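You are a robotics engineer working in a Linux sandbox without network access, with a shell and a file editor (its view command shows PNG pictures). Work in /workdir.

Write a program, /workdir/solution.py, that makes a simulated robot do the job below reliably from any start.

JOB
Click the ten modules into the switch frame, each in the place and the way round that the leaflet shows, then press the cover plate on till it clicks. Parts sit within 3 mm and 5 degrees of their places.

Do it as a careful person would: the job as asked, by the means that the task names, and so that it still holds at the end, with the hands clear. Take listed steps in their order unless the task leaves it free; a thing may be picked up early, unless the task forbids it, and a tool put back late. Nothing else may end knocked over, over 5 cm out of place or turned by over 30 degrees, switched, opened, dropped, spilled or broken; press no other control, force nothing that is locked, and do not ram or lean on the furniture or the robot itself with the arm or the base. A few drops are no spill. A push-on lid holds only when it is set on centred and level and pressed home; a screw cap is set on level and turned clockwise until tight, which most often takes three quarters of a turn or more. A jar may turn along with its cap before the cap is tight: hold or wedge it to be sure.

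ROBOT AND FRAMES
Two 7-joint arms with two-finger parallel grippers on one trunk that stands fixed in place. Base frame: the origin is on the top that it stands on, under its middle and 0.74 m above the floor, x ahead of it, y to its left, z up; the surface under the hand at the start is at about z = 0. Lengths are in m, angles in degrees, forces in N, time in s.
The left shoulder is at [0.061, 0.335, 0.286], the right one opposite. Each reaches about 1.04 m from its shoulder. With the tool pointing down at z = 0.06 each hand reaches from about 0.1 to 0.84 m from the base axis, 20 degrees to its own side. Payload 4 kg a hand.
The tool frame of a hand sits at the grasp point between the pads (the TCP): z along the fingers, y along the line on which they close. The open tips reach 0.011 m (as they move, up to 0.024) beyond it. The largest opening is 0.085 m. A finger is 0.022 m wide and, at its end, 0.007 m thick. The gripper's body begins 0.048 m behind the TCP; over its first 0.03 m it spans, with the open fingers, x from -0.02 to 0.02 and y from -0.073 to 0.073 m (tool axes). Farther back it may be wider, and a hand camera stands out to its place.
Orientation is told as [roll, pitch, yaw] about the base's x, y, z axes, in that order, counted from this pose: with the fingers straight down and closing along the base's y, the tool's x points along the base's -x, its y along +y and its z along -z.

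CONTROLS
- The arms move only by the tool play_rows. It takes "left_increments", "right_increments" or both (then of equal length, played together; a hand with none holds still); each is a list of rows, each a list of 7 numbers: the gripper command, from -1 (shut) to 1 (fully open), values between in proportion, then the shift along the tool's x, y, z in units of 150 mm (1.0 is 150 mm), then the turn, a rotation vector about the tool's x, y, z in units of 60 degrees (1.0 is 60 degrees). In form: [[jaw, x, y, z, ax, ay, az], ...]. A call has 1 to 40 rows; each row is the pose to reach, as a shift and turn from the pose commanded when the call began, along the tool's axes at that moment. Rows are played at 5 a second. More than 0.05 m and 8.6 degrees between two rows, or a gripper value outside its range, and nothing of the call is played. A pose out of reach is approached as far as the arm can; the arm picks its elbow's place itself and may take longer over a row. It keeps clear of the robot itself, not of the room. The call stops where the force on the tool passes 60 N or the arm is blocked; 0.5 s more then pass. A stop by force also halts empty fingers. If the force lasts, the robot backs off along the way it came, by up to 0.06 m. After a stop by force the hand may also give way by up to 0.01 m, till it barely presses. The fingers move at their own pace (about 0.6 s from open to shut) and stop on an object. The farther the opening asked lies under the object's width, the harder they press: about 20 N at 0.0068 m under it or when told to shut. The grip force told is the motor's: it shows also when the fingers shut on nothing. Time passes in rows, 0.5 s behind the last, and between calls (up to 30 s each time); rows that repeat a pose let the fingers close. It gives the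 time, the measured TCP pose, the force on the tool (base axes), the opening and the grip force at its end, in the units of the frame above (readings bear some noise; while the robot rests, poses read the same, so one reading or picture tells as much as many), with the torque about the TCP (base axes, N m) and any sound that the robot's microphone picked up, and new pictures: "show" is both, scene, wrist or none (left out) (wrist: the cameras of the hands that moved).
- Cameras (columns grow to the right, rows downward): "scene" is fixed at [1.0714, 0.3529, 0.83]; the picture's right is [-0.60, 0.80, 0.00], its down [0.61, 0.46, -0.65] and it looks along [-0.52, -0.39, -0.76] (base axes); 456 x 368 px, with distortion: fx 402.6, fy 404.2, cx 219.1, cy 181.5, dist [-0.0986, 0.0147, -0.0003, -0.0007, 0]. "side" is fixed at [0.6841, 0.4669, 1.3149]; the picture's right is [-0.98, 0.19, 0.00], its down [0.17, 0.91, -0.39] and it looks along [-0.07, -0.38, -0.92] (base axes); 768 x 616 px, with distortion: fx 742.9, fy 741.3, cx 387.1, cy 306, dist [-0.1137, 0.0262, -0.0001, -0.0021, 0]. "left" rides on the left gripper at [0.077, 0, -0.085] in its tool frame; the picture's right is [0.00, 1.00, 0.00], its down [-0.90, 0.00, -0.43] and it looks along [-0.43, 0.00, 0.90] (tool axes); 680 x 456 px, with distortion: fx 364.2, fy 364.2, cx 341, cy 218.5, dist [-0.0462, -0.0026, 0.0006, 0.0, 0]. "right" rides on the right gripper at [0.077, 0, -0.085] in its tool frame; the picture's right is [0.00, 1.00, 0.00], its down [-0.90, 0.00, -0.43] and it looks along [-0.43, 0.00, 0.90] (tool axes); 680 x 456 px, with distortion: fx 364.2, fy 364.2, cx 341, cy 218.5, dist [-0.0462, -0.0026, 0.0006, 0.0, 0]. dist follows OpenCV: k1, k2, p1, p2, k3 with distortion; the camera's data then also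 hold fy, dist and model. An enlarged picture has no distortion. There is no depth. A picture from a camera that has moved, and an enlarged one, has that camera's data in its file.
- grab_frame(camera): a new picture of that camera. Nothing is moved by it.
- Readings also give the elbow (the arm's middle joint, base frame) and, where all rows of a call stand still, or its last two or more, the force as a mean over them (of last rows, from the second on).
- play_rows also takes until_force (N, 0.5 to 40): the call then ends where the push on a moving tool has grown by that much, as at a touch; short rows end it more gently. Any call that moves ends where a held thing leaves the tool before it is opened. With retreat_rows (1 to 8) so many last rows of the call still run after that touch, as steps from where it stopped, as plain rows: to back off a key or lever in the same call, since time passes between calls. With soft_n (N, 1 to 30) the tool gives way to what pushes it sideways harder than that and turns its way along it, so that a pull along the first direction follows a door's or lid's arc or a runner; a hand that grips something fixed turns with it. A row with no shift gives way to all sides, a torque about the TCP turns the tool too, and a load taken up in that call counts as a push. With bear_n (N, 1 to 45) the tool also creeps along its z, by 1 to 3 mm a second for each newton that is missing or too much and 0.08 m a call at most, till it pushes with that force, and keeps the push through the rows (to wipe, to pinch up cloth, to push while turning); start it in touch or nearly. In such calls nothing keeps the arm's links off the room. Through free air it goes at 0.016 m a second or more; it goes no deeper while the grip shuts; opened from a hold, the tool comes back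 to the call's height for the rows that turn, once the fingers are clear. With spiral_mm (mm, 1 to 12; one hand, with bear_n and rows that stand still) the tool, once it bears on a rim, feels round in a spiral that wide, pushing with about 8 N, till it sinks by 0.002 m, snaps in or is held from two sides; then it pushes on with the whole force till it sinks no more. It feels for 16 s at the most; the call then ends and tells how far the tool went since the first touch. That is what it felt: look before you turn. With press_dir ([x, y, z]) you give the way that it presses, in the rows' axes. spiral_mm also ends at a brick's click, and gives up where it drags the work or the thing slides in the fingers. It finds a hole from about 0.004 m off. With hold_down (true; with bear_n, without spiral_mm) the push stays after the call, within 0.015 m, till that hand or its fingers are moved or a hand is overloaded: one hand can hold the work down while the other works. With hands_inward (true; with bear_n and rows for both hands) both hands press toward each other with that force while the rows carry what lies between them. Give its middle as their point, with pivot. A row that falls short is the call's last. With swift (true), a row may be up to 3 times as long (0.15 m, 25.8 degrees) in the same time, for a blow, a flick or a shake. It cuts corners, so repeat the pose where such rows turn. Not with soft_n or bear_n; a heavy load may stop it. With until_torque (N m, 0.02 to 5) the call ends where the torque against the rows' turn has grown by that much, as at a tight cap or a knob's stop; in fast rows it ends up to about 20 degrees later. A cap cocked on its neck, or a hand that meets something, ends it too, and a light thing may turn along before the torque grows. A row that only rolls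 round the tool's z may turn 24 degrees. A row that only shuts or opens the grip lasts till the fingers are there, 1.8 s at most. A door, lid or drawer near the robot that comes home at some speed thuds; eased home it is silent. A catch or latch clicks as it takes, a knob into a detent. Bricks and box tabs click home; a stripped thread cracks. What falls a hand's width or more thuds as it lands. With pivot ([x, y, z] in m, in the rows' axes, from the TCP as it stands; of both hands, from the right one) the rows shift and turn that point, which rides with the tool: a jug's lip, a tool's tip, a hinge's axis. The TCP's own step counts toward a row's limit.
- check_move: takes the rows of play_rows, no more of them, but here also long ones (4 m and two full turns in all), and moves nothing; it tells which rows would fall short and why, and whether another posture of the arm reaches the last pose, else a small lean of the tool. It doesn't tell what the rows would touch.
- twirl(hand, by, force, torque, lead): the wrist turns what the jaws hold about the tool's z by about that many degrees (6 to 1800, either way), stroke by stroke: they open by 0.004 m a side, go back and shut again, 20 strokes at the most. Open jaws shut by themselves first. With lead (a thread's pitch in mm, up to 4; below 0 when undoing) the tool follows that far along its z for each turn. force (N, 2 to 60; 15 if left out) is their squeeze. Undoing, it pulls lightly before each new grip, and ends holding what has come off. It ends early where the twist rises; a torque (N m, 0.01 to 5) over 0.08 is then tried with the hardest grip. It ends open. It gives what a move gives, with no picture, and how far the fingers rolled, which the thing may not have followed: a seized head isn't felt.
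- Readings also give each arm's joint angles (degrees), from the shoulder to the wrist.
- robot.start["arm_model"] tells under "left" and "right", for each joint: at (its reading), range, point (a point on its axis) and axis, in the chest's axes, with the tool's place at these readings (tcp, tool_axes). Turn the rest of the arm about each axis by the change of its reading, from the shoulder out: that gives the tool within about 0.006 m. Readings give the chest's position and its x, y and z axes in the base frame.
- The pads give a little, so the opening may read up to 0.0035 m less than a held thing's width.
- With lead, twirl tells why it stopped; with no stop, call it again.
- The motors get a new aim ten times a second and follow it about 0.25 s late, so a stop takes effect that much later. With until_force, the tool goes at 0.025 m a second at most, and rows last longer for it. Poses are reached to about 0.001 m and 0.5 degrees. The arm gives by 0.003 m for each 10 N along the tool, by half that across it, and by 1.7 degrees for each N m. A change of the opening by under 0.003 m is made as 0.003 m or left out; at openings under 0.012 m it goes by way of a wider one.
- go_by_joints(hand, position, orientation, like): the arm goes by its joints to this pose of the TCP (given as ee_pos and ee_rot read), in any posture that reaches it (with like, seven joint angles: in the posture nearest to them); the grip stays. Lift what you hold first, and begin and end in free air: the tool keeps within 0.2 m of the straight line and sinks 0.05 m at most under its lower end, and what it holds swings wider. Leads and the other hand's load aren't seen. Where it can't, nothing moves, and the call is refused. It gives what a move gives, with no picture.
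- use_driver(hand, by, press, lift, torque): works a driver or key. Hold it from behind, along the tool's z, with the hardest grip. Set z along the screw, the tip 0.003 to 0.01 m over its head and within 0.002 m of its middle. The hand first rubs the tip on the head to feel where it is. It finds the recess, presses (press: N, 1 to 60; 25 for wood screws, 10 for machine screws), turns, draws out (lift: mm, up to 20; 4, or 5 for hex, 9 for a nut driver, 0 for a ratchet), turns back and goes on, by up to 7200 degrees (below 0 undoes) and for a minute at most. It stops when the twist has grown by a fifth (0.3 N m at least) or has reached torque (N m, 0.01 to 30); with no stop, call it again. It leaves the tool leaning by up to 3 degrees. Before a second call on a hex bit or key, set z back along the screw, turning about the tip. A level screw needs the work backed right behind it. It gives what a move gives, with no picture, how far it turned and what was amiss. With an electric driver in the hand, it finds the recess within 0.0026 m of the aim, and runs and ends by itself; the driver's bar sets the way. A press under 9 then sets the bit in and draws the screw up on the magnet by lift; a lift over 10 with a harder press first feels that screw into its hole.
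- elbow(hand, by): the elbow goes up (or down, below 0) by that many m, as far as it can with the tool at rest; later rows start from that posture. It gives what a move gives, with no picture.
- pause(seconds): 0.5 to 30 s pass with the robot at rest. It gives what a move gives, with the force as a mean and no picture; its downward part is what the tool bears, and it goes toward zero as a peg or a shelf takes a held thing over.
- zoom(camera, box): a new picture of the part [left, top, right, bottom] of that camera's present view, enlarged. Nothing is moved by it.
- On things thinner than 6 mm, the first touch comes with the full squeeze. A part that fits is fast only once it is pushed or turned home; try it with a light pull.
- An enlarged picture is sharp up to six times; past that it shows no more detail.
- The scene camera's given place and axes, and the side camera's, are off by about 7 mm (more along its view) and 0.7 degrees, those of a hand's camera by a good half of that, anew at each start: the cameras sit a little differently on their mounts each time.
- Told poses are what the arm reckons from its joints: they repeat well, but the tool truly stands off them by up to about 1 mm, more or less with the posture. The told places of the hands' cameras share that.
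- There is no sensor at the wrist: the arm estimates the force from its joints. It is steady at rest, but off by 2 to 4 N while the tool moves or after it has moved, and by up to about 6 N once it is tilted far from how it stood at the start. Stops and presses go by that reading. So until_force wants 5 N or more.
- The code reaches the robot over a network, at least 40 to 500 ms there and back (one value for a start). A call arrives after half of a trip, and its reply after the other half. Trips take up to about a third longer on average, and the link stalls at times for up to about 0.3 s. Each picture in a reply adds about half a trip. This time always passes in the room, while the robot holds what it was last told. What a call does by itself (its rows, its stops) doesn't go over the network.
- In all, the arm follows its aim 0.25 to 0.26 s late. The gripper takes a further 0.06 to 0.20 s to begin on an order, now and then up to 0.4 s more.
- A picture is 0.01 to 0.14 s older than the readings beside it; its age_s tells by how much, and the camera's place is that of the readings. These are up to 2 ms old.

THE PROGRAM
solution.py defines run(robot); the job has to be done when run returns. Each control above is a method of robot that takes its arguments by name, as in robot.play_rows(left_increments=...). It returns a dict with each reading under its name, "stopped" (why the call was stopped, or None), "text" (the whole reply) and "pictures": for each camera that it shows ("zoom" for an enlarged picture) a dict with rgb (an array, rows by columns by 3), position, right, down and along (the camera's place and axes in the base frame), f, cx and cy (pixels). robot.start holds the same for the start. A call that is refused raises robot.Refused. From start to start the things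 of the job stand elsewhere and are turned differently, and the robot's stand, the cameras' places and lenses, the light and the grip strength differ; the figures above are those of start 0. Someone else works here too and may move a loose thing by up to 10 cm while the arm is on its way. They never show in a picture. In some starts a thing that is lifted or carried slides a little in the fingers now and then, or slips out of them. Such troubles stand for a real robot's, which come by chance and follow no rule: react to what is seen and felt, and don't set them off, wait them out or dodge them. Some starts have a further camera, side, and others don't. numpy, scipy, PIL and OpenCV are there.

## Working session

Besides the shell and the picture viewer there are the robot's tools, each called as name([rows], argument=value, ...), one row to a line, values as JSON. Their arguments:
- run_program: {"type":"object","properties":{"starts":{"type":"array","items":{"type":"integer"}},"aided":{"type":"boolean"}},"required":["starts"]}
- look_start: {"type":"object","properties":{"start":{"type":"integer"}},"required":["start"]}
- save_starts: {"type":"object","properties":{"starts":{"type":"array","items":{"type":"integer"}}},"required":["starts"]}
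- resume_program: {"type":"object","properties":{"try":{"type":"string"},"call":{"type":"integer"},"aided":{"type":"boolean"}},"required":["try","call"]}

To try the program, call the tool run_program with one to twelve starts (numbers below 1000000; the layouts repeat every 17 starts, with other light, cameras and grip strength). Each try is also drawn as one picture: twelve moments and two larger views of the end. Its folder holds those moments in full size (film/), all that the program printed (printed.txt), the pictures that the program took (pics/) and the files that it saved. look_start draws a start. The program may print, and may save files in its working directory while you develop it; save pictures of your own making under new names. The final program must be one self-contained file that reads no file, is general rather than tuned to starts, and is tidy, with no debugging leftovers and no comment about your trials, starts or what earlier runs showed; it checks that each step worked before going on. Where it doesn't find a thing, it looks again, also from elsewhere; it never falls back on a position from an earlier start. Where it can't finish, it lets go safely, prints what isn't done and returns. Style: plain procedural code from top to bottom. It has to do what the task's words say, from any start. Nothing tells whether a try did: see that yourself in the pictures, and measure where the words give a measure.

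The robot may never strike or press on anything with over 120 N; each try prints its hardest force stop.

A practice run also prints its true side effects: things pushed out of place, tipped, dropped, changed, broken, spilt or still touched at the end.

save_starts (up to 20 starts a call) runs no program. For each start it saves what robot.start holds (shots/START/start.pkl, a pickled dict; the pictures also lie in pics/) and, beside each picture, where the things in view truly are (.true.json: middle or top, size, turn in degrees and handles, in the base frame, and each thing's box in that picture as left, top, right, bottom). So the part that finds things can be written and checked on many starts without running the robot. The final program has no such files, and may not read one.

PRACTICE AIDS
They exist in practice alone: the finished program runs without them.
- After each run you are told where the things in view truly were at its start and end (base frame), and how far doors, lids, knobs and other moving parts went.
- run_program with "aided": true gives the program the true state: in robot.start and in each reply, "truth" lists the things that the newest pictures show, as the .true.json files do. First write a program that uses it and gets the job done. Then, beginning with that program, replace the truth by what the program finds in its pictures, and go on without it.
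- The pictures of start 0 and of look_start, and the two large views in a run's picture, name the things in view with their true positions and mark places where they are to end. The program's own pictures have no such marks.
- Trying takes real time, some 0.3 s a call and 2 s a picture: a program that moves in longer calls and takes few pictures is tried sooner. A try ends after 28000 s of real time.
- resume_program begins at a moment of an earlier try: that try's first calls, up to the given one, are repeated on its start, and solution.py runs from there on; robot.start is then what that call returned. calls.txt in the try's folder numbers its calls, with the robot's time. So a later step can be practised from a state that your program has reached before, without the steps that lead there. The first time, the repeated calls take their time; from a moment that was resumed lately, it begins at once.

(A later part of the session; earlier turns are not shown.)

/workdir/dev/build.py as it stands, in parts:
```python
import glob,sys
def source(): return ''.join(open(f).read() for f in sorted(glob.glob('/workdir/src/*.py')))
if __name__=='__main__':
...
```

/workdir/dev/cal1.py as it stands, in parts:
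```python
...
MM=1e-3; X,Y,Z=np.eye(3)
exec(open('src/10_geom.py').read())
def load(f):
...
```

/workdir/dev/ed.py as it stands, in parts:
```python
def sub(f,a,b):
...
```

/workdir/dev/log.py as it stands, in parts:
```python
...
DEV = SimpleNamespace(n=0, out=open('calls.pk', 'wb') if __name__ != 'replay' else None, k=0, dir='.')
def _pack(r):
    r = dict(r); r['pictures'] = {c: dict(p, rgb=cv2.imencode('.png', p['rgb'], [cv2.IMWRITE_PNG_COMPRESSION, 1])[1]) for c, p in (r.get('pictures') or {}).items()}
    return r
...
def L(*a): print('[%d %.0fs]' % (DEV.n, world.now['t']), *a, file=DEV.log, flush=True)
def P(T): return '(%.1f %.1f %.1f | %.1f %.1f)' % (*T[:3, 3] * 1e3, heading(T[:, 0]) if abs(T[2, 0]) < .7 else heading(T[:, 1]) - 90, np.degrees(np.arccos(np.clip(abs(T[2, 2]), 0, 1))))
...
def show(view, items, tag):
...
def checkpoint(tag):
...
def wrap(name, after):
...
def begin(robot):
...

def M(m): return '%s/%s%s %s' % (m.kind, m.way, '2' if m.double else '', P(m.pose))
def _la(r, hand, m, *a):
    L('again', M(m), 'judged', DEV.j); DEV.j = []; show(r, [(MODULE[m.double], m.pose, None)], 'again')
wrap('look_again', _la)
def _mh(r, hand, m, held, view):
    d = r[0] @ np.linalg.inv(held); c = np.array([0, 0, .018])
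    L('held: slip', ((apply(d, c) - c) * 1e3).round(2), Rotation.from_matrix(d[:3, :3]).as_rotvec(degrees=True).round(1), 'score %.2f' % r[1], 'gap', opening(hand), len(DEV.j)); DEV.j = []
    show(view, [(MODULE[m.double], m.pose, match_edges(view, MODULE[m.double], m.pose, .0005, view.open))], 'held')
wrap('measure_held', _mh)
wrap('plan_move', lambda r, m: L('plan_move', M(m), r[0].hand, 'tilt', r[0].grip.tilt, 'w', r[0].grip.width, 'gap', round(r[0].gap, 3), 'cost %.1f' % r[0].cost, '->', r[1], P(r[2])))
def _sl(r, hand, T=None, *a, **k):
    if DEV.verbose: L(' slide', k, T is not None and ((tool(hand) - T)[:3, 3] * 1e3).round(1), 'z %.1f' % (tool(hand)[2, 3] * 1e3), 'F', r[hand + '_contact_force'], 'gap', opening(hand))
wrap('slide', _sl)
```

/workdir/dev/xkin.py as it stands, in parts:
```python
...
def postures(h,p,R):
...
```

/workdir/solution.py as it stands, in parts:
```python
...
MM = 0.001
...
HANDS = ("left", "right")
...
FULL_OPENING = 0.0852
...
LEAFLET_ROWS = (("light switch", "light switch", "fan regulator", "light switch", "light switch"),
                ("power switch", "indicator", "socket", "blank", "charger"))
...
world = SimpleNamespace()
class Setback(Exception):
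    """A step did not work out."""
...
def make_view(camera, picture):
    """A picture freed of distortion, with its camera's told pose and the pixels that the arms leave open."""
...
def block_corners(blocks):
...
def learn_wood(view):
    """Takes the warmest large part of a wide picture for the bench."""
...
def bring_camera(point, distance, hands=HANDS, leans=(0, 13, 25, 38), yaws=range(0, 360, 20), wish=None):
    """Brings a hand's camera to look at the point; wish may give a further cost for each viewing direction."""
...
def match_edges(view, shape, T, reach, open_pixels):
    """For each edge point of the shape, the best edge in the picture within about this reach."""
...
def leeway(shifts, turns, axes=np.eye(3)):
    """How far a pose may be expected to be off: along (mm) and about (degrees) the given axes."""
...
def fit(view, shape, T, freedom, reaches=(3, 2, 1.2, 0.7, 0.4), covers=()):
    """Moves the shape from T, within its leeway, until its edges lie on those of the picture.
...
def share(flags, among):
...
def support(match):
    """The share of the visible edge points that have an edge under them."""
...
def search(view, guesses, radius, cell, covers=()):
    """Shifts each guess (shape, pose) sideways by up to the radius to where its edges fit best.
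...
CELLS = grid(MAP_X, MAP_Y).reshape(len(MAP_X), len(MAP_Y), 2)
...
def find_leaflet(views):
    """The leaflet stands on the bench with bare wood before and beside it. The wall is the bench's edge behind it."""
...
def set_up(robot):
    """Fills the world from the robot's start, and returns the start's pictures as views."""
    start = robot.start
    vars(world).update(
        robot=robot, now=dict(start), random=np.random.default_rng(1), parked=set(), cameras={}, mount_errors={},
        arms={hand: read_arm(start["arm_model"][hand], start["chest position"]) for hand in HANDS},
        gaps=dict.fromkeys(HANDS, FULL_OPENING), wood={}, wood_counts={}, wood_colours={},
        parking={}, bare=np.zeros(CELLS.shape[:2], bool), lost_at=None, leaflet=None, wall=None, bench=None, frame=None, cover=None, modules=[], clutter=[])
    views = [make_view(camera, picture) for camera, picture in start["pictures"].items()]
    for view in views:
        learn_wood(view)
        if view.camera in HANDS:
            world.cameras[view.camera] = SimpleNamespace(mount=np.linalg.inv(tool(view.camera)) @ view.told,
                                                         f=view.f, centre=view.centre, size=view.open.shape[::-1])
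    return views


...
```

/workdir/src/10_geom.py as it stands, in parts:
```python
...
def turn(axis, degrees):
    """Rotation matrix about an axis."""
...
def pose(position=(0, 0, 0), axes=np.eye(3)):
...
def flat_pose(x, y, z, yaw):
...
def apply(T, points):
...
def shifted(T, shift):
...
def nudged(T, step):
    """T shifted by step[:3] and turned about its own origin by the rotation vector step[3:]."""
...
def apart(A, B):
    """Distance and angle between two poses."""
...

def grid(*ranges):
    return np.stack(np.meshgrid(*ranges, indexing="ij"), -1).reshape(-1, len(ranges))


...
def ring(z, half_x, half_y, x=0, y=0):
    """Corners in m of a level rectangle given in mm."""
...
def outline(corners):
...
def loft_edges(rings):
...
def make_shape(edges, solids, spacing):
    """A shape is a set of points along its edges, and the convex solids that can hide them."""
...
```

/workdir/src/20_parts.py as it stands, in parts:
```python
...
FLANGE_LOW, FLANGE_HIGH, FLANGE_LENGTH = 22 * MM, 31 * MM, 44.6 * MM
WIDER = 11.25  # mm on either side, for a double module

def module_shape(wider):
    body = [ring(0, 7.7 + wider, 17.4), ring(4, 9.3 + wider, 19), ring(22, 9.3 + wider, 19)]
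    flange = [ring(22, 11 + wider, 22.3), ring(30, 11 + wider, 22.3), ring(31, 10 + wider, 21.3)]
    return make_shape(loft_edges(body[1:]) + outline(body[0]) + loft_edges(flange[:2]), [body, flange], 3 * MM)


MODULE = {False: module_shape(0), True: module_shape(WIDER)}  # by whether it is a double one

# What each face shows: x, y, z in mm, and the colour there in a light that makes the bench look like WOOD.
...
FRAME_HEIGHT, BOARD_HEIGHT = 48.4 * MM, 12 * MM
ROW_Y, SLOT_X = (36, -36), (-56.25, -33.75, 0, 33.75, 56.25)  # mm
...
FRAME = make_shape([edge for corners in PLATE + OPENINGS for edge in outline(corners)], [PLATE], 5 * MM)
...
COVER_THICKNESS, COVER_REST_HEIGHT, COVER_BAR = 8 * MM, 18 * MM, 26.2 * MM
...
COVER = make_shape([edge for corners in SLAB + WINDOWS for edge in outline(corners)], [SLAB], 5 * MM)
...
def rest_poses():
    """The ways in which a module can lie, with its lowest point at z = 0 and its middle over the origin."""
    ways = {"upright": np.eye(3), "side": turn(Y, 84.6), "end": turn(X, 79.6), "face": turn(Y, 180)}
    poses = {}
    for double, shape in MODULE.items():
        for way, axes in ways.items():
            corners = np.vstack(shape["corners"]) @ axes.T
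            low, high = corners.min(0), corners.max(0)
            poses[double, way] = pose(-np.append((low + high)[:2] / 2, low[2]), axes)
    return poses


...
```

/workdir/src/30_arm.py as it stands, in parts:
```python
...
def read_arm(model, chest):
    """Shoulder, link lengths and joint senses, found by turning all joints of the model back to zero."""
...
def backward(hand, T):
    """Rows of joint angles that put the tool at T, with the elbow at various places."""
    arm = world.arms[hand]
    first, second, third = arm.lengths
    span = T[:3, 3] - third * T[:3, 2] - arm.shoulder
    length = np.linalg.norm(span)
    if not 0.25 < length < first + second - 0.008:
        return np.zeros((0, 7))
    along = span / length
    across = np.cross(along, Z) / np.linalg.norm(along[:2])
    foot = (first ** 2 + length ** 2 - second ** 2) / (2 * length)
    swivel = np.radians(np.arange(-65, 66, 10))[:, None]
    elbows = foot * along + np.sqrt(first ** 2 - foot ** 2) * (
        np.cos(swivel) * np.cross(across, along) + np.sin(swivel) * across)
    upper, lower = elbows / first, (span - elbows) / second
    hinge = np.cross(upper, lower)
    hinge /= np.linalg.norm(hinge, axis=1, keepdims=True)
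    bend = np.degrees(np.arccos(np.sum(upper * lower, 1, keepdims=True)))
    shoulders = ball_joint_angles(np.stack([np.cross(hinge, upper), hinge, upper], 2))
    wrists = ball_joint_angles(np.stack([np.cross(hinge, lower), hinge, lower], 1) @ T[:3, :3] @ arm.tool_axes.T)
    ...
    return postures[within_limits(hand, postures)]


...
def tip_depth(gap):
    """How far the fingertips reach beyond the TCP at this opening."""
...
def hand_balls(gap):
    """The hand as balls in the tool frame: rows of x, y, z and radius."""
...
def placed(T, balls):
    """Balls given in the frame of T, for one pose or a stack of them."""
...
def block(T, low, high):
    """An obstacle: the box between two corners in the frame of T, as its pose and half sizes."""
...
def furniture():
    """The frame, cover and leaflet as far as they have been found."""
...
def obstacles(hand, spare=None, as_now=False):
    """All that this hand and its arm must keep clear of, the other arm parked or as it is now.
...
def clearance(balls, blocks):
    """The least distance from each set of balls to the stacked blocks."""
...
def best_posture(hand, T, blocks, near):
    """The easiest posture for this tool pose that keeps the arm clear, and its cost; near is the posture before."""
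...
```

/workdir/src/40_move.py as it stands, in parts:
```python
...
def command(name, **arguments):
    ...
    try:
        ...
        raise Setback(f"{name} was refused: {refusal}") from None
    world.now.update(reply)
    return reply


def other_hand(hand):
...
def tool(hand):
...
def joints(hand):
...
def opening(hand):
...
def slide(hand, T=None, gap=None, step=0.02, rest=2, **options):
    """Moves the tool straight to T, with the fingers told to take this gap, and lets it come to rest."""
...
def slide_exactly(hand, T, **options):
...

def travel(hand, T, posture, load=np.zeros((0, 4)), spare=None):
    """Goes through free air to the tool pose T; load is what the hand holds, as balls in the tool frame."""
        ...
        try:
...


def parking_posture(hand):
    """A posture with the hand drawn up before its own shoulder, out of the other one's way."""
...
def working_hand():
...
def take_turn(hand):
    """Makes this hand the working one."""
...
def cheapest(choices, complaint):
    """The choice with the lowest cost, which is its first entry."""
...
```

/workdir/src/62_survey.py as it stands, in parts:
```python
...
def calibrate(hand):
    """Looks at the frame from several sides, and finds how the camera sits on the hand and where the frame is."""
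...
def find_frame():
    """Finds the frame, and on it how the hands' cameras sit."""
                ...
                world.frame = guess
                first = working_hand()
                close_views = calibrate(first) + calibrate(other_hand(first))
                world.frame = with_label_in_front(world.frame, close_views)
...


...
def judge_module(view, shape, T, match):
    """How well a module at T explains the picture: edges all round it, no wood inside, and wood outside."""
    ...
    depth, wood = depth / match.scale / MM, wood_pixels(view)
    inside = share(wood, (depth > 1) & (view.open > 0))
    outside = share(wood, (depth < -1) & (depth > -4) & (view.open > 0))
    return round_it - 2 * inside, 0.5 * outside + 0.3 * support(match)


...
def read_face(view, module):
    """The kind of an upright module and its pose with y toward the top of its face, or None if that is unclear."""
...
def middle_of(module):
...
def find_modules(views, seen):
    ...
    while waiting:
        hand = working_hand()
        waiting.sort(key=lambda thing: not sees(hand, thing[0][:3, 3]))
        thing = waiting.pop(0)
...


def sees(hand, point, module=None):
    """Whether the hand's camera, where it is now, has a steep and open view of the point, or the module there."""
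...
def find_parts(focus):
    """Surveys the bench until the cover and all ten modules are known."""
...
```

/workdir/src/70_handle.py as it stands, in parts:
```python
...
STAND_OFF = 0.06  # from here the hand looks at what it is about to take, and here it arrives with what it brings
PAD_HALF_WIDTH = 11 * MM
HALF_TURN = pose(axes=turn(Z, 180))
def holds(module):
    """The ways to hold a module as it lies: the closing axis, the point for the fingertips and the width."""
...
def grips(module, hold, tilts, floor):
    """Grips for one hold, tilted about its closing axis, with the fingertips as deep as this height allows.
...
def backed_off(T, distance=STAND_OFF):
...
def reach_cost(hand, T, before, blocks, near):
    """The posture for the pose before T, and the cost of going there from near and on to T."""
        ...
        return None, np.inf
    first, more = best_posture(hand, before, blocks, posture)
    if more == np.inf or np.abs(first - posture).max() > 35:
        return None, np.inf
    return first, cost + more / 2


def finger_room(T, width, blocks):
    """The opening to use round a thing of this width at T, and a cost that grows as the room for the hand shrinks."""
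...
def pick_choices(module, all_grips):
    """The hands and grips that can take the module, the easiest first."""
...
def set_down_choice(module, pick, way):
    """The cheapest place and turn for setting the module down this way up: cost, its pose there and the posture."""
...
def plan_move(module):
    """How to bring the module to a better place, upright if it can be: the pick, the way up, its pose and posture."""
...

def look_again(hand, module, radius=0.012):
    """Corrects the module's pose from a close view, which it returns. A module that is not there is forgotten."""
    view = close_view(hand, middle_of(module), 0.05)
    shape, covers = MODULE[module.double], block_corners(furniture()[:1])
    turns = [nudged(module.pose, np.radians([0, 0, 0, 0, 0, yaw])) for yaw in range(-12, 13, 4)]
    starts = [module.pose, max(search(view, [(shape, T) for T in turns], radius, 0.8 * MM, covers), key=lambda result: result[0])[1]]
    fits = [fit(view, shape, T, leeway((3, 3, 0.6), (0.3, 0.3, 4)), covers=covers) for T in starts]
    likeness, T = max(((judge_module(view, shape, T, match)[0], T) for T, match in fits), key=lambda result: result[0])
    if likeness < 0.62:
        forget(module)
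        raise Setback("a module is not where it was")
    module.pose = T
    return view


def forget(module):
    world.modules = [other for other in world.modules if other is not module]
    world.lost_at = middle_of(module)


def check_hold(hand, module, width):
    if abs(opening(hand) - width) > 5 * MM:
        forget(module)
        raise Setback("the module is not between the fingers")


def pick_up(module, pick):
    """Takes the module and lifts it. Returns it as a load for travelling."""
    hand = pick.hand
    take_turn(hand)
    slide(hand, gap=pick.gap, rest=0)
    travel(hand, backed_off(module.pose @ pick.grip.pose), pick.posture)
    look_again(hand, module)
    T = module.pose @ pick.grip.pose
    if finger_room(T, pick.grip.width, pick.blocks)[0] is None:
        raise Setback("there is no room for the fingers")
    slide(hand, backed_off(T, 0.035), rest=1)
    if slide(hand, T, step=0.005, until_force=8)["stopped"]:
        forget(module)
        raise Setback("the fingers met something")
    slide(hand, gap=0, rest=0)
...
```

View /tmp/m.png

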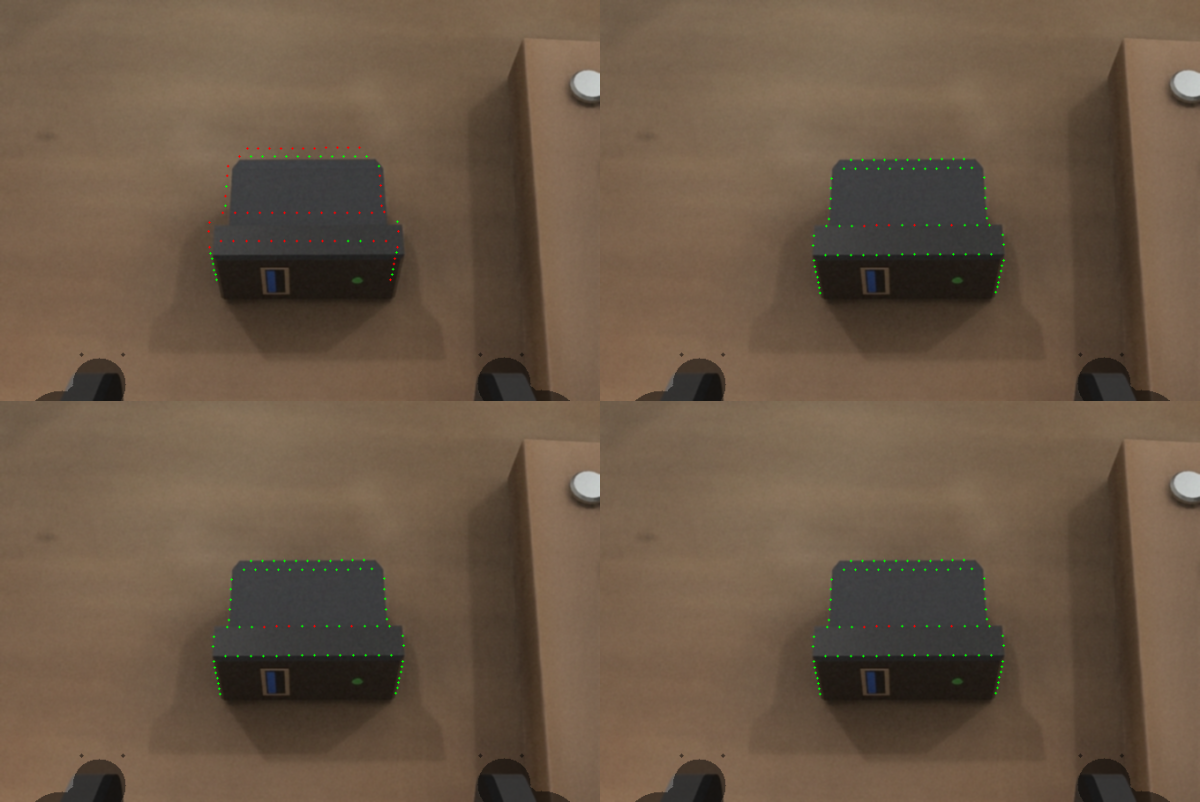

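```bash
cd /workdir && python3 - <<'E'
import sys; sys.path.insert(0,'dev')
from ed import sub
sub('src/62_survey.py','''    inside = share(wood, (depth > 1) & (view.open > 0))
''','''    brightness = view.rgb[..., 1] / world.wood_colours[view.camera][1]
    inside = share(wood & (brightness > 0.42) & (brightness < 1.5), (depth > 1) & (view.open > 0))
''')
sub('src/40_move.py','''    world.now.update(reply)
''','''    world.now.update(reply)
    world.clicks += any(word in str(reply.get("heard")) for word in ("snap", "click"))
''')
sub('src/40_move.py','''def travel(''','''def lower(hand, T, force=10):
    """Moves slowly to T, or until the hand is pushed back. Returns how far above T it has stopped."""
    slide(hand, T, step=0.005, until_force=force)
    return tool(hand)[2, 3] - T[2, 3]


def press(hand):
    """Pushes straight down, harder and harder, until something clicks. Returns whether it did."""
    clicks = world.clicks
    for force in (25, 35, 45):
        if world.clicks == clicks:
            slide(hand, rest=9, bear_n=force, press_dir=(-tool(hand)[2, :3]).tolist())
    return world.clicks > clicks


def travel(''')
s=open('src/70_handle.py').read()
s=s[:s.index('def look_again')]+'''def look_again(hand, module, radius=0.012):
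    """Corrects the module's pose from a close view, and reads its face. A module that is not there is forgotten."""
    view = close_view(hand, middle_of(module), 0.05)
    shape, covers = MODULE[module.double], block_corners(furniture()[:1])
    turns = [nudged(module.pose, np.radians([0, 0, 0, 0, 0, yaw])) for yaw in range(-12, 13, 4)]
    starts = [module.pose, max(search(view, [(shape, T) for T in turns], radius, 0.8 * MM, covers), key=first)[1]]
    fits = [fit(view, shape, T, leeway((3, 3, 1), (0.3, 0.3, 4)), covers=covers) for T in starts]
    likeness, T = max(((judge_module(view, shape, T, match)[0], T) for T, match in fits), key=first)
    if likeness < 0.62:
        forget(module)
        raise Setback("a module is not where it was")
    module.pose = T
    if module.way == "upright":
        module.kind, module.pose = read_face(view, module) or (module.kind, T)


def identify(module):
    """Reads the face of an upright module."""
    hand = working_hand()
    if module.failures or not sees(hand, middle_of(module), module):
        hand = bring_camera(middle_of(module), 0.22)
    look_again(hand, module)
    if module.kind is None:
        if module.failures > 1:
            forget(module)
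        raise Setback("a module's face could not be read")


def forget(module):
    world.modules = [other for other in world.modules if other is not module]
    world.lost_at = middle_of(module)


def follow_load():
    """Checks that the fingers still hold the module, and moves its pose along with them."""
    load = world.load
    load.module.pose = tool(load.hand) @ load.held
    if abs(opening(load.hand) - load.width) > 5 * MM:
        forget(load.module)
        world.load = None
        raise Setback("the module is not between the fingers")


def pick_up(module, pick):
    """Takes the module and lifts it. It becomes the load, with held as its pose in the tool frame."""
    hand, kind = pick.hand, module.kind
    take_turn(hand)
    slide(hand, gap=pick.gap, rest=0)
    travel(hand, backed_off(module.pose @ pick.grip.pose), pick.posture)
    look_again(hand, module)
    T = module.pose @ pick.grip.pose
    if module.kind != kind or apart(T, tool(hand))[1] > 25 or finger_room(T, pick.grip.width, pick.blocks)[0] is None:
        raise Setback("the module cannot be taken as planned")
    slide(hand, backed_off(T, 0.035), rest=1)
    if lower(hand, T) > 1.5 * MM:
        forget(module)
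        raise Setback("the fingers met something")
    slide(hand, gap=0, rest=0)
    world.load = SimpleNamespace(hand=hand, module=module, width=pick.grip.width, held=np.linalg.inv(tool(hand)) @ module.pose)
    follow_load()
    slide(hand, shifted(tool(hand), STAND_OFF * Z), step=0.012, rest=0)
    follow_load()


def carry(T, posture):
    """Takes the tool to T with its load."""
    load = world.load
    corners = apply(load.held, np.vstack(MODULE[load.module.double]["corners"]))
    travel(load.hand, T, posture, np.c_[corners, np.zeros(len(corners))], load.module)
    follow_load()


def measure_load():
    """Finds how the module sits in the fingers, where it can slide and turn. Returns whether that is clear."""
    follow_load()
    load = world.load
    view = close_view(load.hand, middle_of(load.module), 0.045)
    shape, T = MODULE[load.module.double], tool(load.hand)
    freedom = leeway((2, 1, 2), (0.7, 4, 0.7), T[:3, :3])
    results = []
    for slips in ([(0, 0, 0)], grid((-6, -3, 0, 3, 6), (0, 4, 8), (-24, -12, 0, 12, 24))):
        for x, z, angle in slips:
            about_pads = pose((x * MM, 0, 0.018 + z * MM), turn(Y, angle)) @ pose((0, 0, -0.018))
            found, match = fit(view, shape, T @ about_pads @ load.held, freedom, reaches=(2, 1.4, 1, 0.6, 0.4))
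            results.append((judge_module(view, shape, found, match)[0] + support(match), found))
        score, found = max(results, key=first)
        if score > 1.7:
            break
    if score > 1.2:
        load.module.pose, load.held = found, np.linalg.inv(T) @ found
    return score > 1.2


def let_go(hand, spare=0.015):
    """Opens the fingers by this much and draws the hand back."""
    world.load = None
    slide(hand, gap=min(opening(hand) + spare, FULL_OPENING), rest=0)
    slide(hand, backed_off(tool(hand)), step=0.012, rest=1)


def set_down(way, target, posture):
    """Carries the load to its target pose on the bench and leaves it there."""
    load = world.load
    carry(shifted(target, STAND_OFF * Z) @ np.linalg.inv(load.held), posture)
    measure_load()
    T = target @ np.linalg.inv(load.held)
    slide(load.hand, shifted(T, 0.045 * Z), rest=1)
    height = lower(load.hand, shifted(T, -MM * Z), force=8)
    follow_load()
    if height > 8 * MM:
        world.clutter.append(block(flat_pose(*target[:2, 3], 0, 0), (-0.04, -0.04, 0), (0.04, 0.04, 0.04)))
        raise Setback("the place for the module is taken")
    load.module.pose, load.module.way = shifted(target, (tool(load.hand) - T)[:3, 3] * [1, 1, 0]), way
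    let_go(load.hand)


def move_module(module):
    """Sets the module down at a free place, upright if that can be done in one go."""
    pick, way, target, posture = plan_move(module)
    pick_up(module, pick)
    set_down(way, target, posture)


def put_back():
    """Sets the load down at a free place, upright if it can be."""
    load = world.load
    slide(load.hand, shifted(tool(load.hand), max(0.1 - middle_of(load.module)[2], 0) * Z), step=0.012)
    measure_load()
    grip = SimpleNamespace(pose=np.linalg.inv(load.held), width=load.width)
    pick = SimpleNamespace(hand=load.hand, grip=grip, posture=joints(load.hand), blocks=obstacles(load.hand, load.module))
    for way in ("upright", "side", "end", "face"):
        cost, target, posture = set_down_choice(load.module, pick, way)
        if cost < np.inf:
            return set_down(way, target, posture)
    raise Setback("there is no place for the module")
'''
open('src/70_handle.py','w').write(s)
sub('src/10_geom.py','''def grid(''','''def first(entries):
    return entries[0]


def grid(''')
import re,glob
for f in glob.glob('src/*.py'):
    s=open(f).read(); t=re.sub(r'key=lambda (choice|result): \1\[0\]','key=first',s)
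    if f.endswith('30_arm.py'): t=t.replace('first, second, third = arm.lengths','upper_arm, forearm, hand_length = arm.lengths').replace('third * T','hand_length * T').replace('< first + second -','< upper_arm + forearm -').replace('(first ** 2 + length ** 2 - second ** 2)','(upper_arm ** 2 + length ** 2 - forearm ** 2)').replace('np.sqrt(first ** 2','np.sqrt(upper_arm ** 2').replace('elbows / first, (span - elbows) / second','elbows / upper_arm, (span - elbows) / forearm')
    open(f,'w').write(t)
sub('src/62_survey.py','''                first = working_hand()
                close_views = calibrate(first) + calibrate(other_hand(first))''','''                hand = working_hand()
                close_views = calibrate(hand) + calibrate(other_hand(hand))''')
sub('src/70_handle.py','''    first, more = best_posture(hand, before, blocks, posture)
    if more == np.inf or np.abs(first - posture).max() > 35:
        return None, np.inf
    return first, cost + more / 2''','''    outset, more = best_posture(hand, before, blocks, posture)
    if more == np.inf or np.abs(outset - posture).max() > 35:
        return None, np.inf
    return outset, cost + more / 2''')
E
cat > src/75_fit.py <<'E'


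# ---------------------------------------------------------------- clicking the modules in

HOVER = FLANGE_LOW + 0.016  # this far above its seat a module clears its neighbours


def seat(frame, slot):
    row, column = slot
    return frame @ pose(np.array([SLOT_X[column], ROW_Y[row], 0]) * MM - FLANGE_LOW * Z)


def kind_for(slot):
    return LEAFLET_ROWS[slot[0]][slot[1]]


def open_slots():
    return [slot for slot in product(range(2), range(5)) if all(module.slot != slot for module in world.modules)]


def pad_corners(hand):
    """The two corners of the fingertips' end, the lower one first."""
    corners = apply(tool(hand), [(side * PAD_HALF_WIDTH, 0, tip_depth(opening(hand))) for side in (-1, 1)])
    return corners[corners[:, 2].argsort()]


def plan_fit(module, slot):
    """The pick and the posture over the slot for an upright module, or None. The pads stay above the flange's foot."""
    all_grips = list(grips(module, holds(module)[0], range(-24, 25, 8), module.pose[2, 3] + FLANGE_LOW + 1.5 * MM))
    choices = []
    for pick in pick_choices(module, all_grips):
        T = seat(world.frame, slot) @ pick.grip.pose
        posture, cost = reach_cost(pick.hand, T, shifted(T, STAND_OFF * Z), pick.blocks, pick.posture)
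        balls = hand_balls(pick.gap)
        if cost < np.inf and clearance(placed(T, balls[balls[:, 3] > 0.01]), pick.blocks) > 0.008:
            choices.append((pick.cost + cost + abs(pick.grip.tilt) / 8, pick, posture))
    return min(choices, key=first)[1:] if choices else None


def frame_as_seen(hand, covers=()):
    """The frame's pose in a picture taken from where the hand is, so that the errors of the arm cancel out."""
    view = close_view(hand, world.frame[:3, 3], 0.13)
    blocks = [(T, half + MM) for T, half in map(module_block, world.modules) if T[2, 3] > FRAME_HEIGHT / 2]
    frame, match = fit(view, FRAME, world.frame, leeway((2, 2, 1.5), (0.4, 0.4, 0.5)), (2.5, 2, 1.5, 1, 0.7, 0.4),
                       block_corners(blocks) + list(covers))
    if support(match) < 0.6 or match.visible.sum() < 40:
        raise Setback("the frame could not be seen from the hand")
    return frame


def enter_slot(slot):
    """Lowers the load into the slot, as far as it goes without force."""
    load = world.load
    for _ in range(3):
        slide_exactly(load.hand, shifted(seat(world.frame, slot), HOVER * Z) @ np.linalg.inv(load.held))
        planned = load.held
        if not measure_load() or apart(load.held, planned)[1] > 12 or apart(load.held, planned)[0] > 8 * MM:
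            raise Setback("the module has slid in the fingers")
        T = seat(frame_as_seen(load.hand), slot) @ np.linalg.inv(load.held)
        slide_exactly(load.hand, shifted(T, HOVER * Z))
        height = lower(load.hand, shifted(T, 1.5 * MM * Z))
        follow_load()
        if height < 8 * MM:
            return
        slide(load.hand, shifted(tool(load.hand), (HOVER - height) * Z), step=0.008)
    raise Setback("the module does not enter its slot")


def press_on_flange(hand, module):
    """Presses with a fingertip on either end of the flange, beside the rocker. Returns whether it clicked."""
    clicks = world.clicks
    slide(hand, gap=FLANGE_LENGTH - 7 * MM, rest=0)
    low, high = pad_corners(hand)
    tip = low if high[2] - low[2] > 1.5 * MM else (low + high) / 2
    T = shifted(tool(hand), apply(module.pose, FLANGE_HIGH * Z) - tip)
    slide_exactly(hand, shifted(T, 0.02 * Z))
    if lower(hand, T) < 8 * MM and world.clicks == clicks:
        press(hand)
    slide(hand, backed_off(tool(hand)), step=0.012, rest=1)
    return world.clicks > clicks


def height_in_slot(hand, module):
    """How far the module stands above its seat; it must show its face the right way round."""
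    target = seat(frame_as_seen(hand), module.slot)
    view = close_view(hand, middle_of(module), 0.05)
    module.pose, match = fit(view, FLANGE[module.double], shifted(target, MM * Z), leeway((0.3, 0.3, 2), (0.5, 0.5, 0.5)),
                             reaches=(1.5, 1, 0.7, 0.4))
    kind, T = read_face(view, module) or (None, None)
    if kind != module.kind or apart(T, target)[1] > 5:
        return np.inf
    return T[2, 3] - target[2, 3]


def fit_module(module, slot, pick, posture):
    hand, clicks = pick.hand, world.clicks
    pick_up(module, pick)
    carry(shifted(seat(world.frame, slot), STAND_OFF * Z) @ pick.grip.pose, posture)
    enter_slot(slot)
    if world.clicks == clicks and apply(np.linalg.inv(module.pose), pad_corners(hand)[0])[2] > FLANGE_LOW:
        press(hand)
    module.slot, module.pose = slot, seat(world.frame, slot)
    let_go(hand, 0.008)
    height = height_in_slot(hand, module)
    if world.clicks == clicks and not press_on_flange(hand, module):
        height = height_in_slot(hand, module)
    if world.clicks == clicks and height > MM:
        raise Setback(f"the {module.kind} has not clicked in")


def work_on(module, slots):
    """Takes the module one step further: upright, known, into one of these slots."""
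    if module.way != "upright":
        move_module(module)
    elif module.kind is None:
        identify(module)
    else:
        slot = next(slot for slot in slots if kind_for(slot) == module.kind)
        plan = plan_fit(module, slot)
        if plan:
            fit_module(module, slot, *plan)
        else:
            module.failures += 0.5
            move_module(module)


def next_module_step():
    """One step toward filling the first row that has an open slot."""
    slots = [slot for slot in open_slots() if slot[0] == open_slots()[0][0]]
    useful = [module for module in world.modules if module.slot is None and module.kind in [None, *map(kind_for, slots)]]
    if world.lost_at is not None or not useful:
        focus, world.lost_at = world.frame[:3, 3] if world.lost_at is None else world.lost_at, None
        if not useful:
            world.modules = [module for module in world.modules if module.slot]
        find_parts(focus)
        return
    place = tool(working_hand())[:3, 3]
    module = min(useful, key=lambda each: each.failures - 0.5 * (each.way == "upright") + np.linalg.norm(middle_of(each) - place))
    try:
        work_on(module, slots)
    except Setback:
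        module.failures += 1
        raise
E
cat > src/80_cover.py <<'E'


# ---------------------------------------------------------------- the cover

COVER_GAP = COVER_BAR + 0.016


def cover_seat(frame):
    return frame @ pose(COVER_THICKNESS * Z)


def cover_balls(held):
    """The cover as points in the tool frame."""
    points = apply(held, grid(np.linspace(-89, 89, 5), np.linspace(-74, 74, 5), (-8, 0)) * MM)
    return np.c_[points, np.zeros(len(points))]


def plan_cover():
    """How to take the cover by its middle bar and bring it over the frame: hand, grip, half turn or none, two postures."""
    cover = SimpleNamespace(pose=world.cover)
    floor = max(world.cover[2, 3] - COVER_THICKNESS + 0.7 * MM, 2 * MM)
    choices = []
    for hand in HANDS:
        blocks = obstacles(hand)
        for grip in grips(cover, (Y, -COVER_THICKNESS / 2 * Z, COVER_BAR), range(-50, 51, 5), floor):
            T = world.cover @ grip.pose
            outset, cost = reach_cost(hand, T, shifted(T, 0.1 * Z), blocks, joints(hand))
            balls = hand_balls(COVER_GAP)
            if cost == np.inf or clearance(placed(T, balls[balls[:, 3] > 0.01]), blocks) < 0.004:
                continue
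            for flip in (pose(), HALF_TURN):
                T = cover_seat(world.frame) @ flip @ grip.pose
                posture, more = reach_cost(hand, shifted(T, 0.015 * Z), shifted(T, STAND_OFF * Z), blocks, outset)
                turned = apart(world.cover, world.frame @ flip)[1] > 90
                choices.append((cost + more + abs(grip.tilt) / 15 + 20 * turned, hand, grip, flip, outset, posture))
    return cheapest(choices, "no hand can bring the cover to the frame")[1:]


def cover_as_seen(hand, guess, freedom):
    view = close_view(hand, guess[:3, 3], 0.14)
    T, match = fit(view, COVER, guess, freedom, reaches=(4, 3, 2, 1.5, 1, 0.7, 0.4))
    return T if support(match) > 0.7 and match.visible.sum() > 60 else None


def fit_cover():
    hand, grip, flip, outset, posture = plan_cover()
    take_turn(hand)
    slide(hand, gap=COVER_GAP, rest=0)
    travel(hand, shifted(world.cover @ grip.pose, 0.1 * Z), outset)
    cover = cover_as_seen(hand, world.cover, leeway((4, 4, 1.5), (0.3, 0.3, 2)))
    T = cover @ grip.pose
    slide(hand, shifted(T, 0.03 * Z))
    cover = cover_as_seen(hand, cover, leeway((2, 2, 1.5), (0.3, 0.3, 1)))
    T = cover @ grip.pose
    slide_exactly(hand, shifted(T, 0.015 * Z))
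    lower(hand, T)
    slide(hand, gap=0, rest=0)
    held = np.linalg.inv(tool(hand)) @ cover
    world.cover = None
    slide(hand, shifted(tool(hand), 0.1 * Z), step=0.008)
    held = np.linalg.inv(tool(hand)) @ cover_as_seen(hand, tool(hand) @ held, leeway((2, 1, 2), (0.7, 4, 0.7), tool(hand)[:3, :3]))
    target = cover_seat(world.frame) @ flip
    travel(hand, shifted(target, STAND_OFF * Z) @ np.linalg.inv(held), posture, cover_balls(held))
    checkpoint('over')
    for height in (0.04, 0.026):
        slide_exactly(hand, shifted(target, height * Z) @ np.linalg.inv(held))
        cover = cover_as_seen(hand, tool(hand) @ held, leeway((2, 1, 2), (0.7, 4, 0.7), tool(hand)[:3, :3]))
        held = np.linalg.inv(tool(hand)) @ cover
        show(close_view(hand, cover[:3, 3], .2), [(FRAME, world.frame, None)], 'over')
    slide_exactly(hand, shifted(target, 0.016 * Z) @ np.linalg.inv(held))
    slide(hand, gap=COVER_BAR + 4 * MM, rest=0)
    slide(hand, shifted(tool(hand), 0.06 * Z), step=0.008)
    cover = cover_as_seen(hand, shifted(target, 0.003 * Z), leeway((2, 2, 4), (2, 2, 1)))
    checkpoint('laid')
E
cat > src/90_run.py <<'E'


# ---------------------------------------------------------------- the job

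def set_up(robot):
    """Fills the world from the robot's start, and returns the start's pictures as views."""
    start = robot.start
    vars(world).update(
        robot=robot, now=dict(start), random=np.random.default_rng(1), parked=set(), cameras={}, mount_errors={},
        arms={hand: read_arm(start["arm_model"][hand], start["chest position"]) for hand in HANDS},
        gaps=dict.fromkeys(HANDS, FULL_OPENING), wood={}, wood_counts={}, wood_colours={}, clicks=0, load=None,
        parking={}, bare=np.zeros(CELLS.shape[:2], bool), lost_at=None, leaflet=None, wall=None, bench=None, frame=None,
        cover=None, modules=[], clutter=[])
    views = [make_view(camera, picture) for camera, picture in start["pictures"].items()]
    for view in views:
        learn_wood(view)
        if view.camera in HANDS:
            world.cameras[view.camera] = SimpleNamespace(mount=np.linalg.inv(tool(view.camera)) @ view.told,
                                                         f=view.f, centre=view.centre, size=view.open.shape[::-1])
    return views


def recover():
    """After a setback: empties the working hand and draws it back into free air."""
    hand = working_hand()
    for _ in range(3):
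        try:
            if world.load:
                follow_load()
                put_back()
            elif clearance(placed(tool(hand), hand_balls(opening(hand))), obstacles(hand)) < 0.015:
                let_go(hand, 0.006)
            return
        except Setback:
            continue


def run(robot):
    find_leaflet(set_up(robot))
    world.parking = {hand: parking_posture(hand) for hand in HANDS}
    find_frame()
    find_parts(world.frame[:3, 3])
    for _ in range(60):
        if not open_slots():
            break
        try:
            next_module_step()
        except Setback:
            recover()
    checkpoint('filled')
    fit_cover()
E
python3 - <<'E'
import sys; sys.path.insert(0,'/workdir/dev')
from ed import sub
sub('src/20_parts.py','''def module_shape(wider):
    body = [ring(0, 7.7 + wider, 17.4), ring(4, 9.3 + wider, 19), ring(22, 9.3 + wider, 19)]
    flange = [ring(22, 11 + wider, 22.3), ring(30, 11 + wider, 22.3), ring(31, 10 + wider, 21.3)]
    return make_shape(loft_edges(body[1:]) + outline(body[0]) + loft_edges(flange[:2]), [body, flange], 3 * MM)


MODULE = {False: module_shape(0), True: module_shape(WIDER)}  # by whether it is a double one
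''','''def module_shapes(wider):
    """The whole module, and its flange alone."""
    body = [ring(0, 7.7 + wider, 17.4), ring(4, 9.3 + wider, 19), ring(22, 9.3 + wider, 19)]
    flange = [ring(22, 11 + wider, 22.3), ring(30, 11 + wider, 22.3), ring(31, 10 + wider, 21.3)]
    return (make_shape(loft_edges(body[1:]) + outline(body[0]) + loft_edges(flange[:2]), [body, flange], 3 * MM),
            make_shape(outline(flange[1]), [flange], 2 * MM))


MODULE, FLANGE = zip(module_shapes(0), module_shapes(WIDER))  # each a single one, then a double one
''')
sub('src/20_parts.py','for double, shape in MODULE.items():','for double, shape in enumerate(MODULE):')
s=open('/workdir/dev/log.py').read()
s=s[:s.index("def M(m)")]+'''def M(m): return '%s/%s%s %s' % (m.kind, m.way, '2' if m.double else '', P(m.pose))
_cv = close_view
def close_view(*a): DEV.view = _cv(*a); return DEV.view
def _la(r, hand, m, *a):
    L('again', M(m), 'judged', DEV.j); DEV.j = []; show(DEV.view, [(MODULE[m.double], m.pose, None)], 'again')
wrap('look_again', _la)
_ml = measure_load
def measure_load():
    ld = world.load; held = ld.held; DEV.j = []; r = _ml(); m = ld.module; view = DEV.view
    d = ld.held @ np.linalg.inv(held); c = np.array([0, 0, .018]); match = match_edges(view, MODULE[m.double], m.pose, .0005, view.open)
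    L('held: slip', ((apply(d, c) - c) * 1e3).round(2), Rotation.from_matrix(d[:3, :3]).as_rotvec(degrees=True).round(1), r, 'like %.2f sup %.2f' % (max(j[0] for j in DEV.j), support(match)), 'gap', opening(ld.hand), len(DEV.j)); DEV.j = []
    show(view, [(MODULE[m.double], m.pose, match)], 'held'); return r
wrap('plan_move', lambda r, m: L('plan_move', M(m), r[0].hand, 'tilt', r[0].grip.tilt, 'w', r[0].grip.width, 'gap', round(r[0].gap, 3), 'cost %.1f' % r[0].cost, '->', r[1], P(r[2])))
wrap('plan_fit', lambda r, m, s: L('plan_fit', M(m), s, r and (r[0].hand, r[0].grip.tilt, r[1].round())))
def _sl(r, hand, T=None, *a, **k):
    k.pop('press_dir', 0)
    if DEV.verbose: L(' slide', k, T is not None and ((tool(hand) - T)[:3, 3] * 1e3).round(1), 'z %.1f' % (tool(hand)[2, 3] * 1e3), 'F', r[hand + '_contact_force'], 'gap', opening(hand))
wrap('slide', _sl)
def _fs(r, hand, *a):
    m = match_edges(DEV.view, FRAME, r, .0005, DEV.view.open); L('frame seen', ((r - world.frame)[:3, 3] * 1e3).round(1), '%.1f' % apart(r, world.frame)[1]); show(DEV.view, [(FRAME, r, m)], 'frame')
wrap('frame_as_seen', _fs)
def _hs(r, hand, m): L('HEIGHT in slot %.1f' % (r * 1e3), M(m)); show(DEV.view, [(FLANGE[m.double], m.pose, None)], 'slot')
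wrap('height_in_slot', _hs)
def _cs(r, hand, guess, *a):
    T = guess if r is None else r; m = match_edges(DEV.view, COVER, T, .0005, DEV.view.open)
    L('cover seen', r is not None and P(r), 'guess', P(guess), 'sup %.2f' % support(m), m.visible.sum()); show(DEV.view, [(COVER, T, m)], 'cover')
wrap('cover_as_seen', _cs)
wrap('plan_cover', lambda r, *a: L('plan_cover', r[0], r[1].tilt, r[3].round(), r[4].round()))
wrap('press', lambda r, h: L('PRESS', r))
wrap('press_on_flange', lambda r, *a: L('FLANGE PRESS', r))
wrap('next_module_step', lambda r: checkpoint('step'))
wrap('recover', lambda r: (L('recovered', world.load), checkpoint('recovered')))
wrap('find_parts', lambda r, f: (L('PARTS', len(world.modules), [(T[:2, 3].round(3), h[:2].round(3)) for T, h in world.clutter]), checkpoint('found')))
def resume(robot, path):
    begin(robot); vars(world).update(pickle.load(open(glob.glob('/workdir/runs/' + path + '*')[0], 'rb'))); world.robot = robot; world.now.update(robot.start)
import glob
_run = run
def run(robot):
    begin(robot); _run(robot)
'''
open('/workdir/dev/log.py','w').write(s)
E
python3 dev/build.py dev/log.py; python3 -m pyflakes solution.py 2>&1 | head
```

```text
1732 lines
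python3.13: No module named pyflakes
```

run_program(starts=[0,16,54321])

```text
start 0: the program ran to its end; ended at 2550 s after 1063 calls; force stops 0; side effects: none; picture: runs/011_start0/film.png
truly, at the start (base frame, m): light switch middle [0.473, 0.016, 0.011], turned -56.0 degrees; light switch middle [0.421, 0.175, 0.011], turned 51.0 degrees; fan regulator middle [0.649, -0.1, 0.022], turned -8.0 degrees; light switch middle [0.278, 0.123, 0.011], turned -32.0 degrees; light switch middle [0.671, -0.198, 0.011], turned -153.0 degrees; power switch middle [0.264, -0.028, 0.011], turned 156.0 degrees; indicator module middle [0.572, -0.186, 0.011], turned 115.0 degrees; socket module middle [0.799, 0.147, 0.016], turned 34.0 degrees; blank module middle [0.458, -0.158, 0.01], turned 66.0 degrees; charger module middle [0.386, -0.086, 0.01], turned -154.0 degrees; cover plate middle [0.858, -0.045, 0.022], turned -171.0 degrees; leaflet middle [0.62, -0.346, 0.133], turned -180.0 degrees; insulating tape roll middle [0.16, -0.378, 0.009], turned -180.0 degrees
truly, at the end (base frame, m): light switch middle [0.676, -0.014, 0.044], turned -180.0 degrees; light switch middle [0.586, -0.014, 0.044], turned -180.0 degrees; fan regulator middle [0.62, -0.014, 0.048], turned -180.0 degrees; light switch middle [0.564, -0.014, 0.044], turned -180.0 degrees; light switch middle [0.654, -0.014, 0.044], turned -180.0 degrees; power switch middle [0.676, 0.058, 0.044], turned 180.0 degrees; indicator module middle [0.653, 0.056, 0.057], turned 180.0 degrees; socket module middle [0.62, 0.058, 0.042], turned -180.0 degrees; blank module middle [0.586, 0.058, 0.042], turned 0.0 degrees; charger module middle [0.564, 0.058, 0.043], turned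 179.0 degrees; cover plate middle [0.619, 0.021, 0.065], turned 179.0 degrees; batten rest middle [0.858, -0.045, 0.009], turned -174.0 degrees; leaflet middle [0.62, -0.346, 0.133], turned -180.0 degrees

start 16: the program ran to its end; ended at 1169 s after 583 calls; force stops 0; side effects: none; picture: runs/011_start16/film.png
truly, at the start (base frame, m): light switch middle [0.332, 0.073, 0.011], turned -31.0 degrees; light switch middle [0.125, 0.116, 0.011], turned 18.0 degrees; fan regulator middle [0.07, -0.097, 0.022], turned 145.0 degrees; light switch middle [0.504, 0.139, 0.011], turned 136.0 degrees; light switch middle [0.162, 0.01, 0.011], turned 88.0 degrees; power switch middle [0.396, 0.103, 0.011], turned -167.0 degrees; indicator module middle [0.379, -0.013, 0.011], turned 58.0 degrees; socket module middle [0.562, 0.2, 0.016], turned -169.0 degrees; blank module middle [0.405, -0.201, 0.01], turned -50.0 degrees; charger module middle [0.209, 0.136, 0.01], turned 139.0 degrees; cover plate middle [0.547, 0.419, 0.022], turned -150.0 degrees; batten rest middle [0.547, 0.419, 0.009], turned -153.0 degrees; leaflet middle [0.613, -0.019, 0.133], turned -135.0 degrees; insulating tape roll middle [0.31, -0.366, 0.009], turned -135.0 degrees
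truly, at the end (base frame, m): light switch middle [0.354, 0.193, 0.044], turned -135.0 degrees; light switch middle [0.401, 0.24, 0.044], turned -135.0 degrees; fan regulator middle [0.378, 0.216, 0.048], turned -135.0 degrees; light switch middle [0.417, 0.256, 0.044], turned -135.0 degrees; light switch middle [0.338, 0.177, 0.044], turned -135.0 degrees; power switch middle [0.366, 0.307, 0.044], turned -135.0 degrees; indicator module middle [0.351, 0.291, 0.043], turned -135.0 degrees; socket module middle [0.327, 0.267, 0.042], turned -135.0 degrees; blank module middle [0.138, 0.203, 0.016], turned -30.0 degrees; charger module middle [0.287, 0.228, 0.042], turned -135.0 degrees; cover plate middle [0.352, 0.242, 0.053], turned -135.0 degrees; batten rest middle [0.547, 0.419, 0.009], turned -153.0 degrees; leaflet middle [0.613, -0.019, 0.133], turned -135.0 degrees; insulating tape roll middle [0.31, -0.366, 0.009], turned -135.0 degrees

start 54321: the program ran to its end; ended at 1237 s after 621 calls; force stops 1, the hardest at 60 N; side effects: none; picture: runs/011_start54321/film.png
truly, at the start (base frame, m): light switch middle [0.334, -0.274, 0.011], turned -79.0 degrees; light switch middle [0.308, -0.166, 0.011], turned -104.0 degrees; fan regulator middle [0.491, -0.095, 0.022], turned 4.0 degrees; light switch middle [0.399, -0.124, 0.011], turned -18.0 degrees; light switch middle [0.5, 0.194, 0.011], turned 143.0 degrees; power switch middle [0.225, 0.127, 0.011], turned 11.0 degrees; indicator module middle [0.486, -0.166, 0.011], turned 52.0 degrees; socket module middle [0.708, -0.117, 0.016], turned 64.0 degrees; blank module middle [0.572, 0.136, 0.01], turned -118.0 degrees; charger module middle [0.29, 0.083, 0.01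], turned -37.0 degrees; cover plate middle [0.863, -0.092, 0.022], turned -171.0 degrees; leaflet middle [0.62, -0.346, 0.133], turned -180.0 degrees; insulating tape roll middle [0.16, -0.378, 0.009], turned -180.0 degrees
truly, at the end (base frame, m): light switch middle [0.586, -0.014, 0.044], turned -180.0 degrees; light switch middle [0.676, -0.014, 0.044], turned -180.0 degrees; fan regulator middle [0.62, -0.014, 0.048], turned -180.0 degrees; light switch middle [0.564, -0.014, 0.044], turned -180.0 degrees; light switch middle [0.654, -0.014, 0.044], turned 180.0 degrees; power switch middle [0.676, 0.058, 0.044], turned 180.0 degrees; indicator module middle [0.654, 0.058, 0.043], turned -180.0 degrees; socket module middle [0.62, 0.058, 0.042], turned -180.0 degrees; blank module middle [0.586, 0.058, 0.042], turned 0.0 degrees; charger module middle [0.564, 0.058, 0.042], turned -180.0 degrees; cover plate middle [0.62, 0.022, 0.053], turned -180.0 degrees; batten rest middle [0.863, -0.092, 0.009], turned -174.0 degrees; leaflet middle [0.62, -0.346, 0.133], turned -180.0 degrees
```

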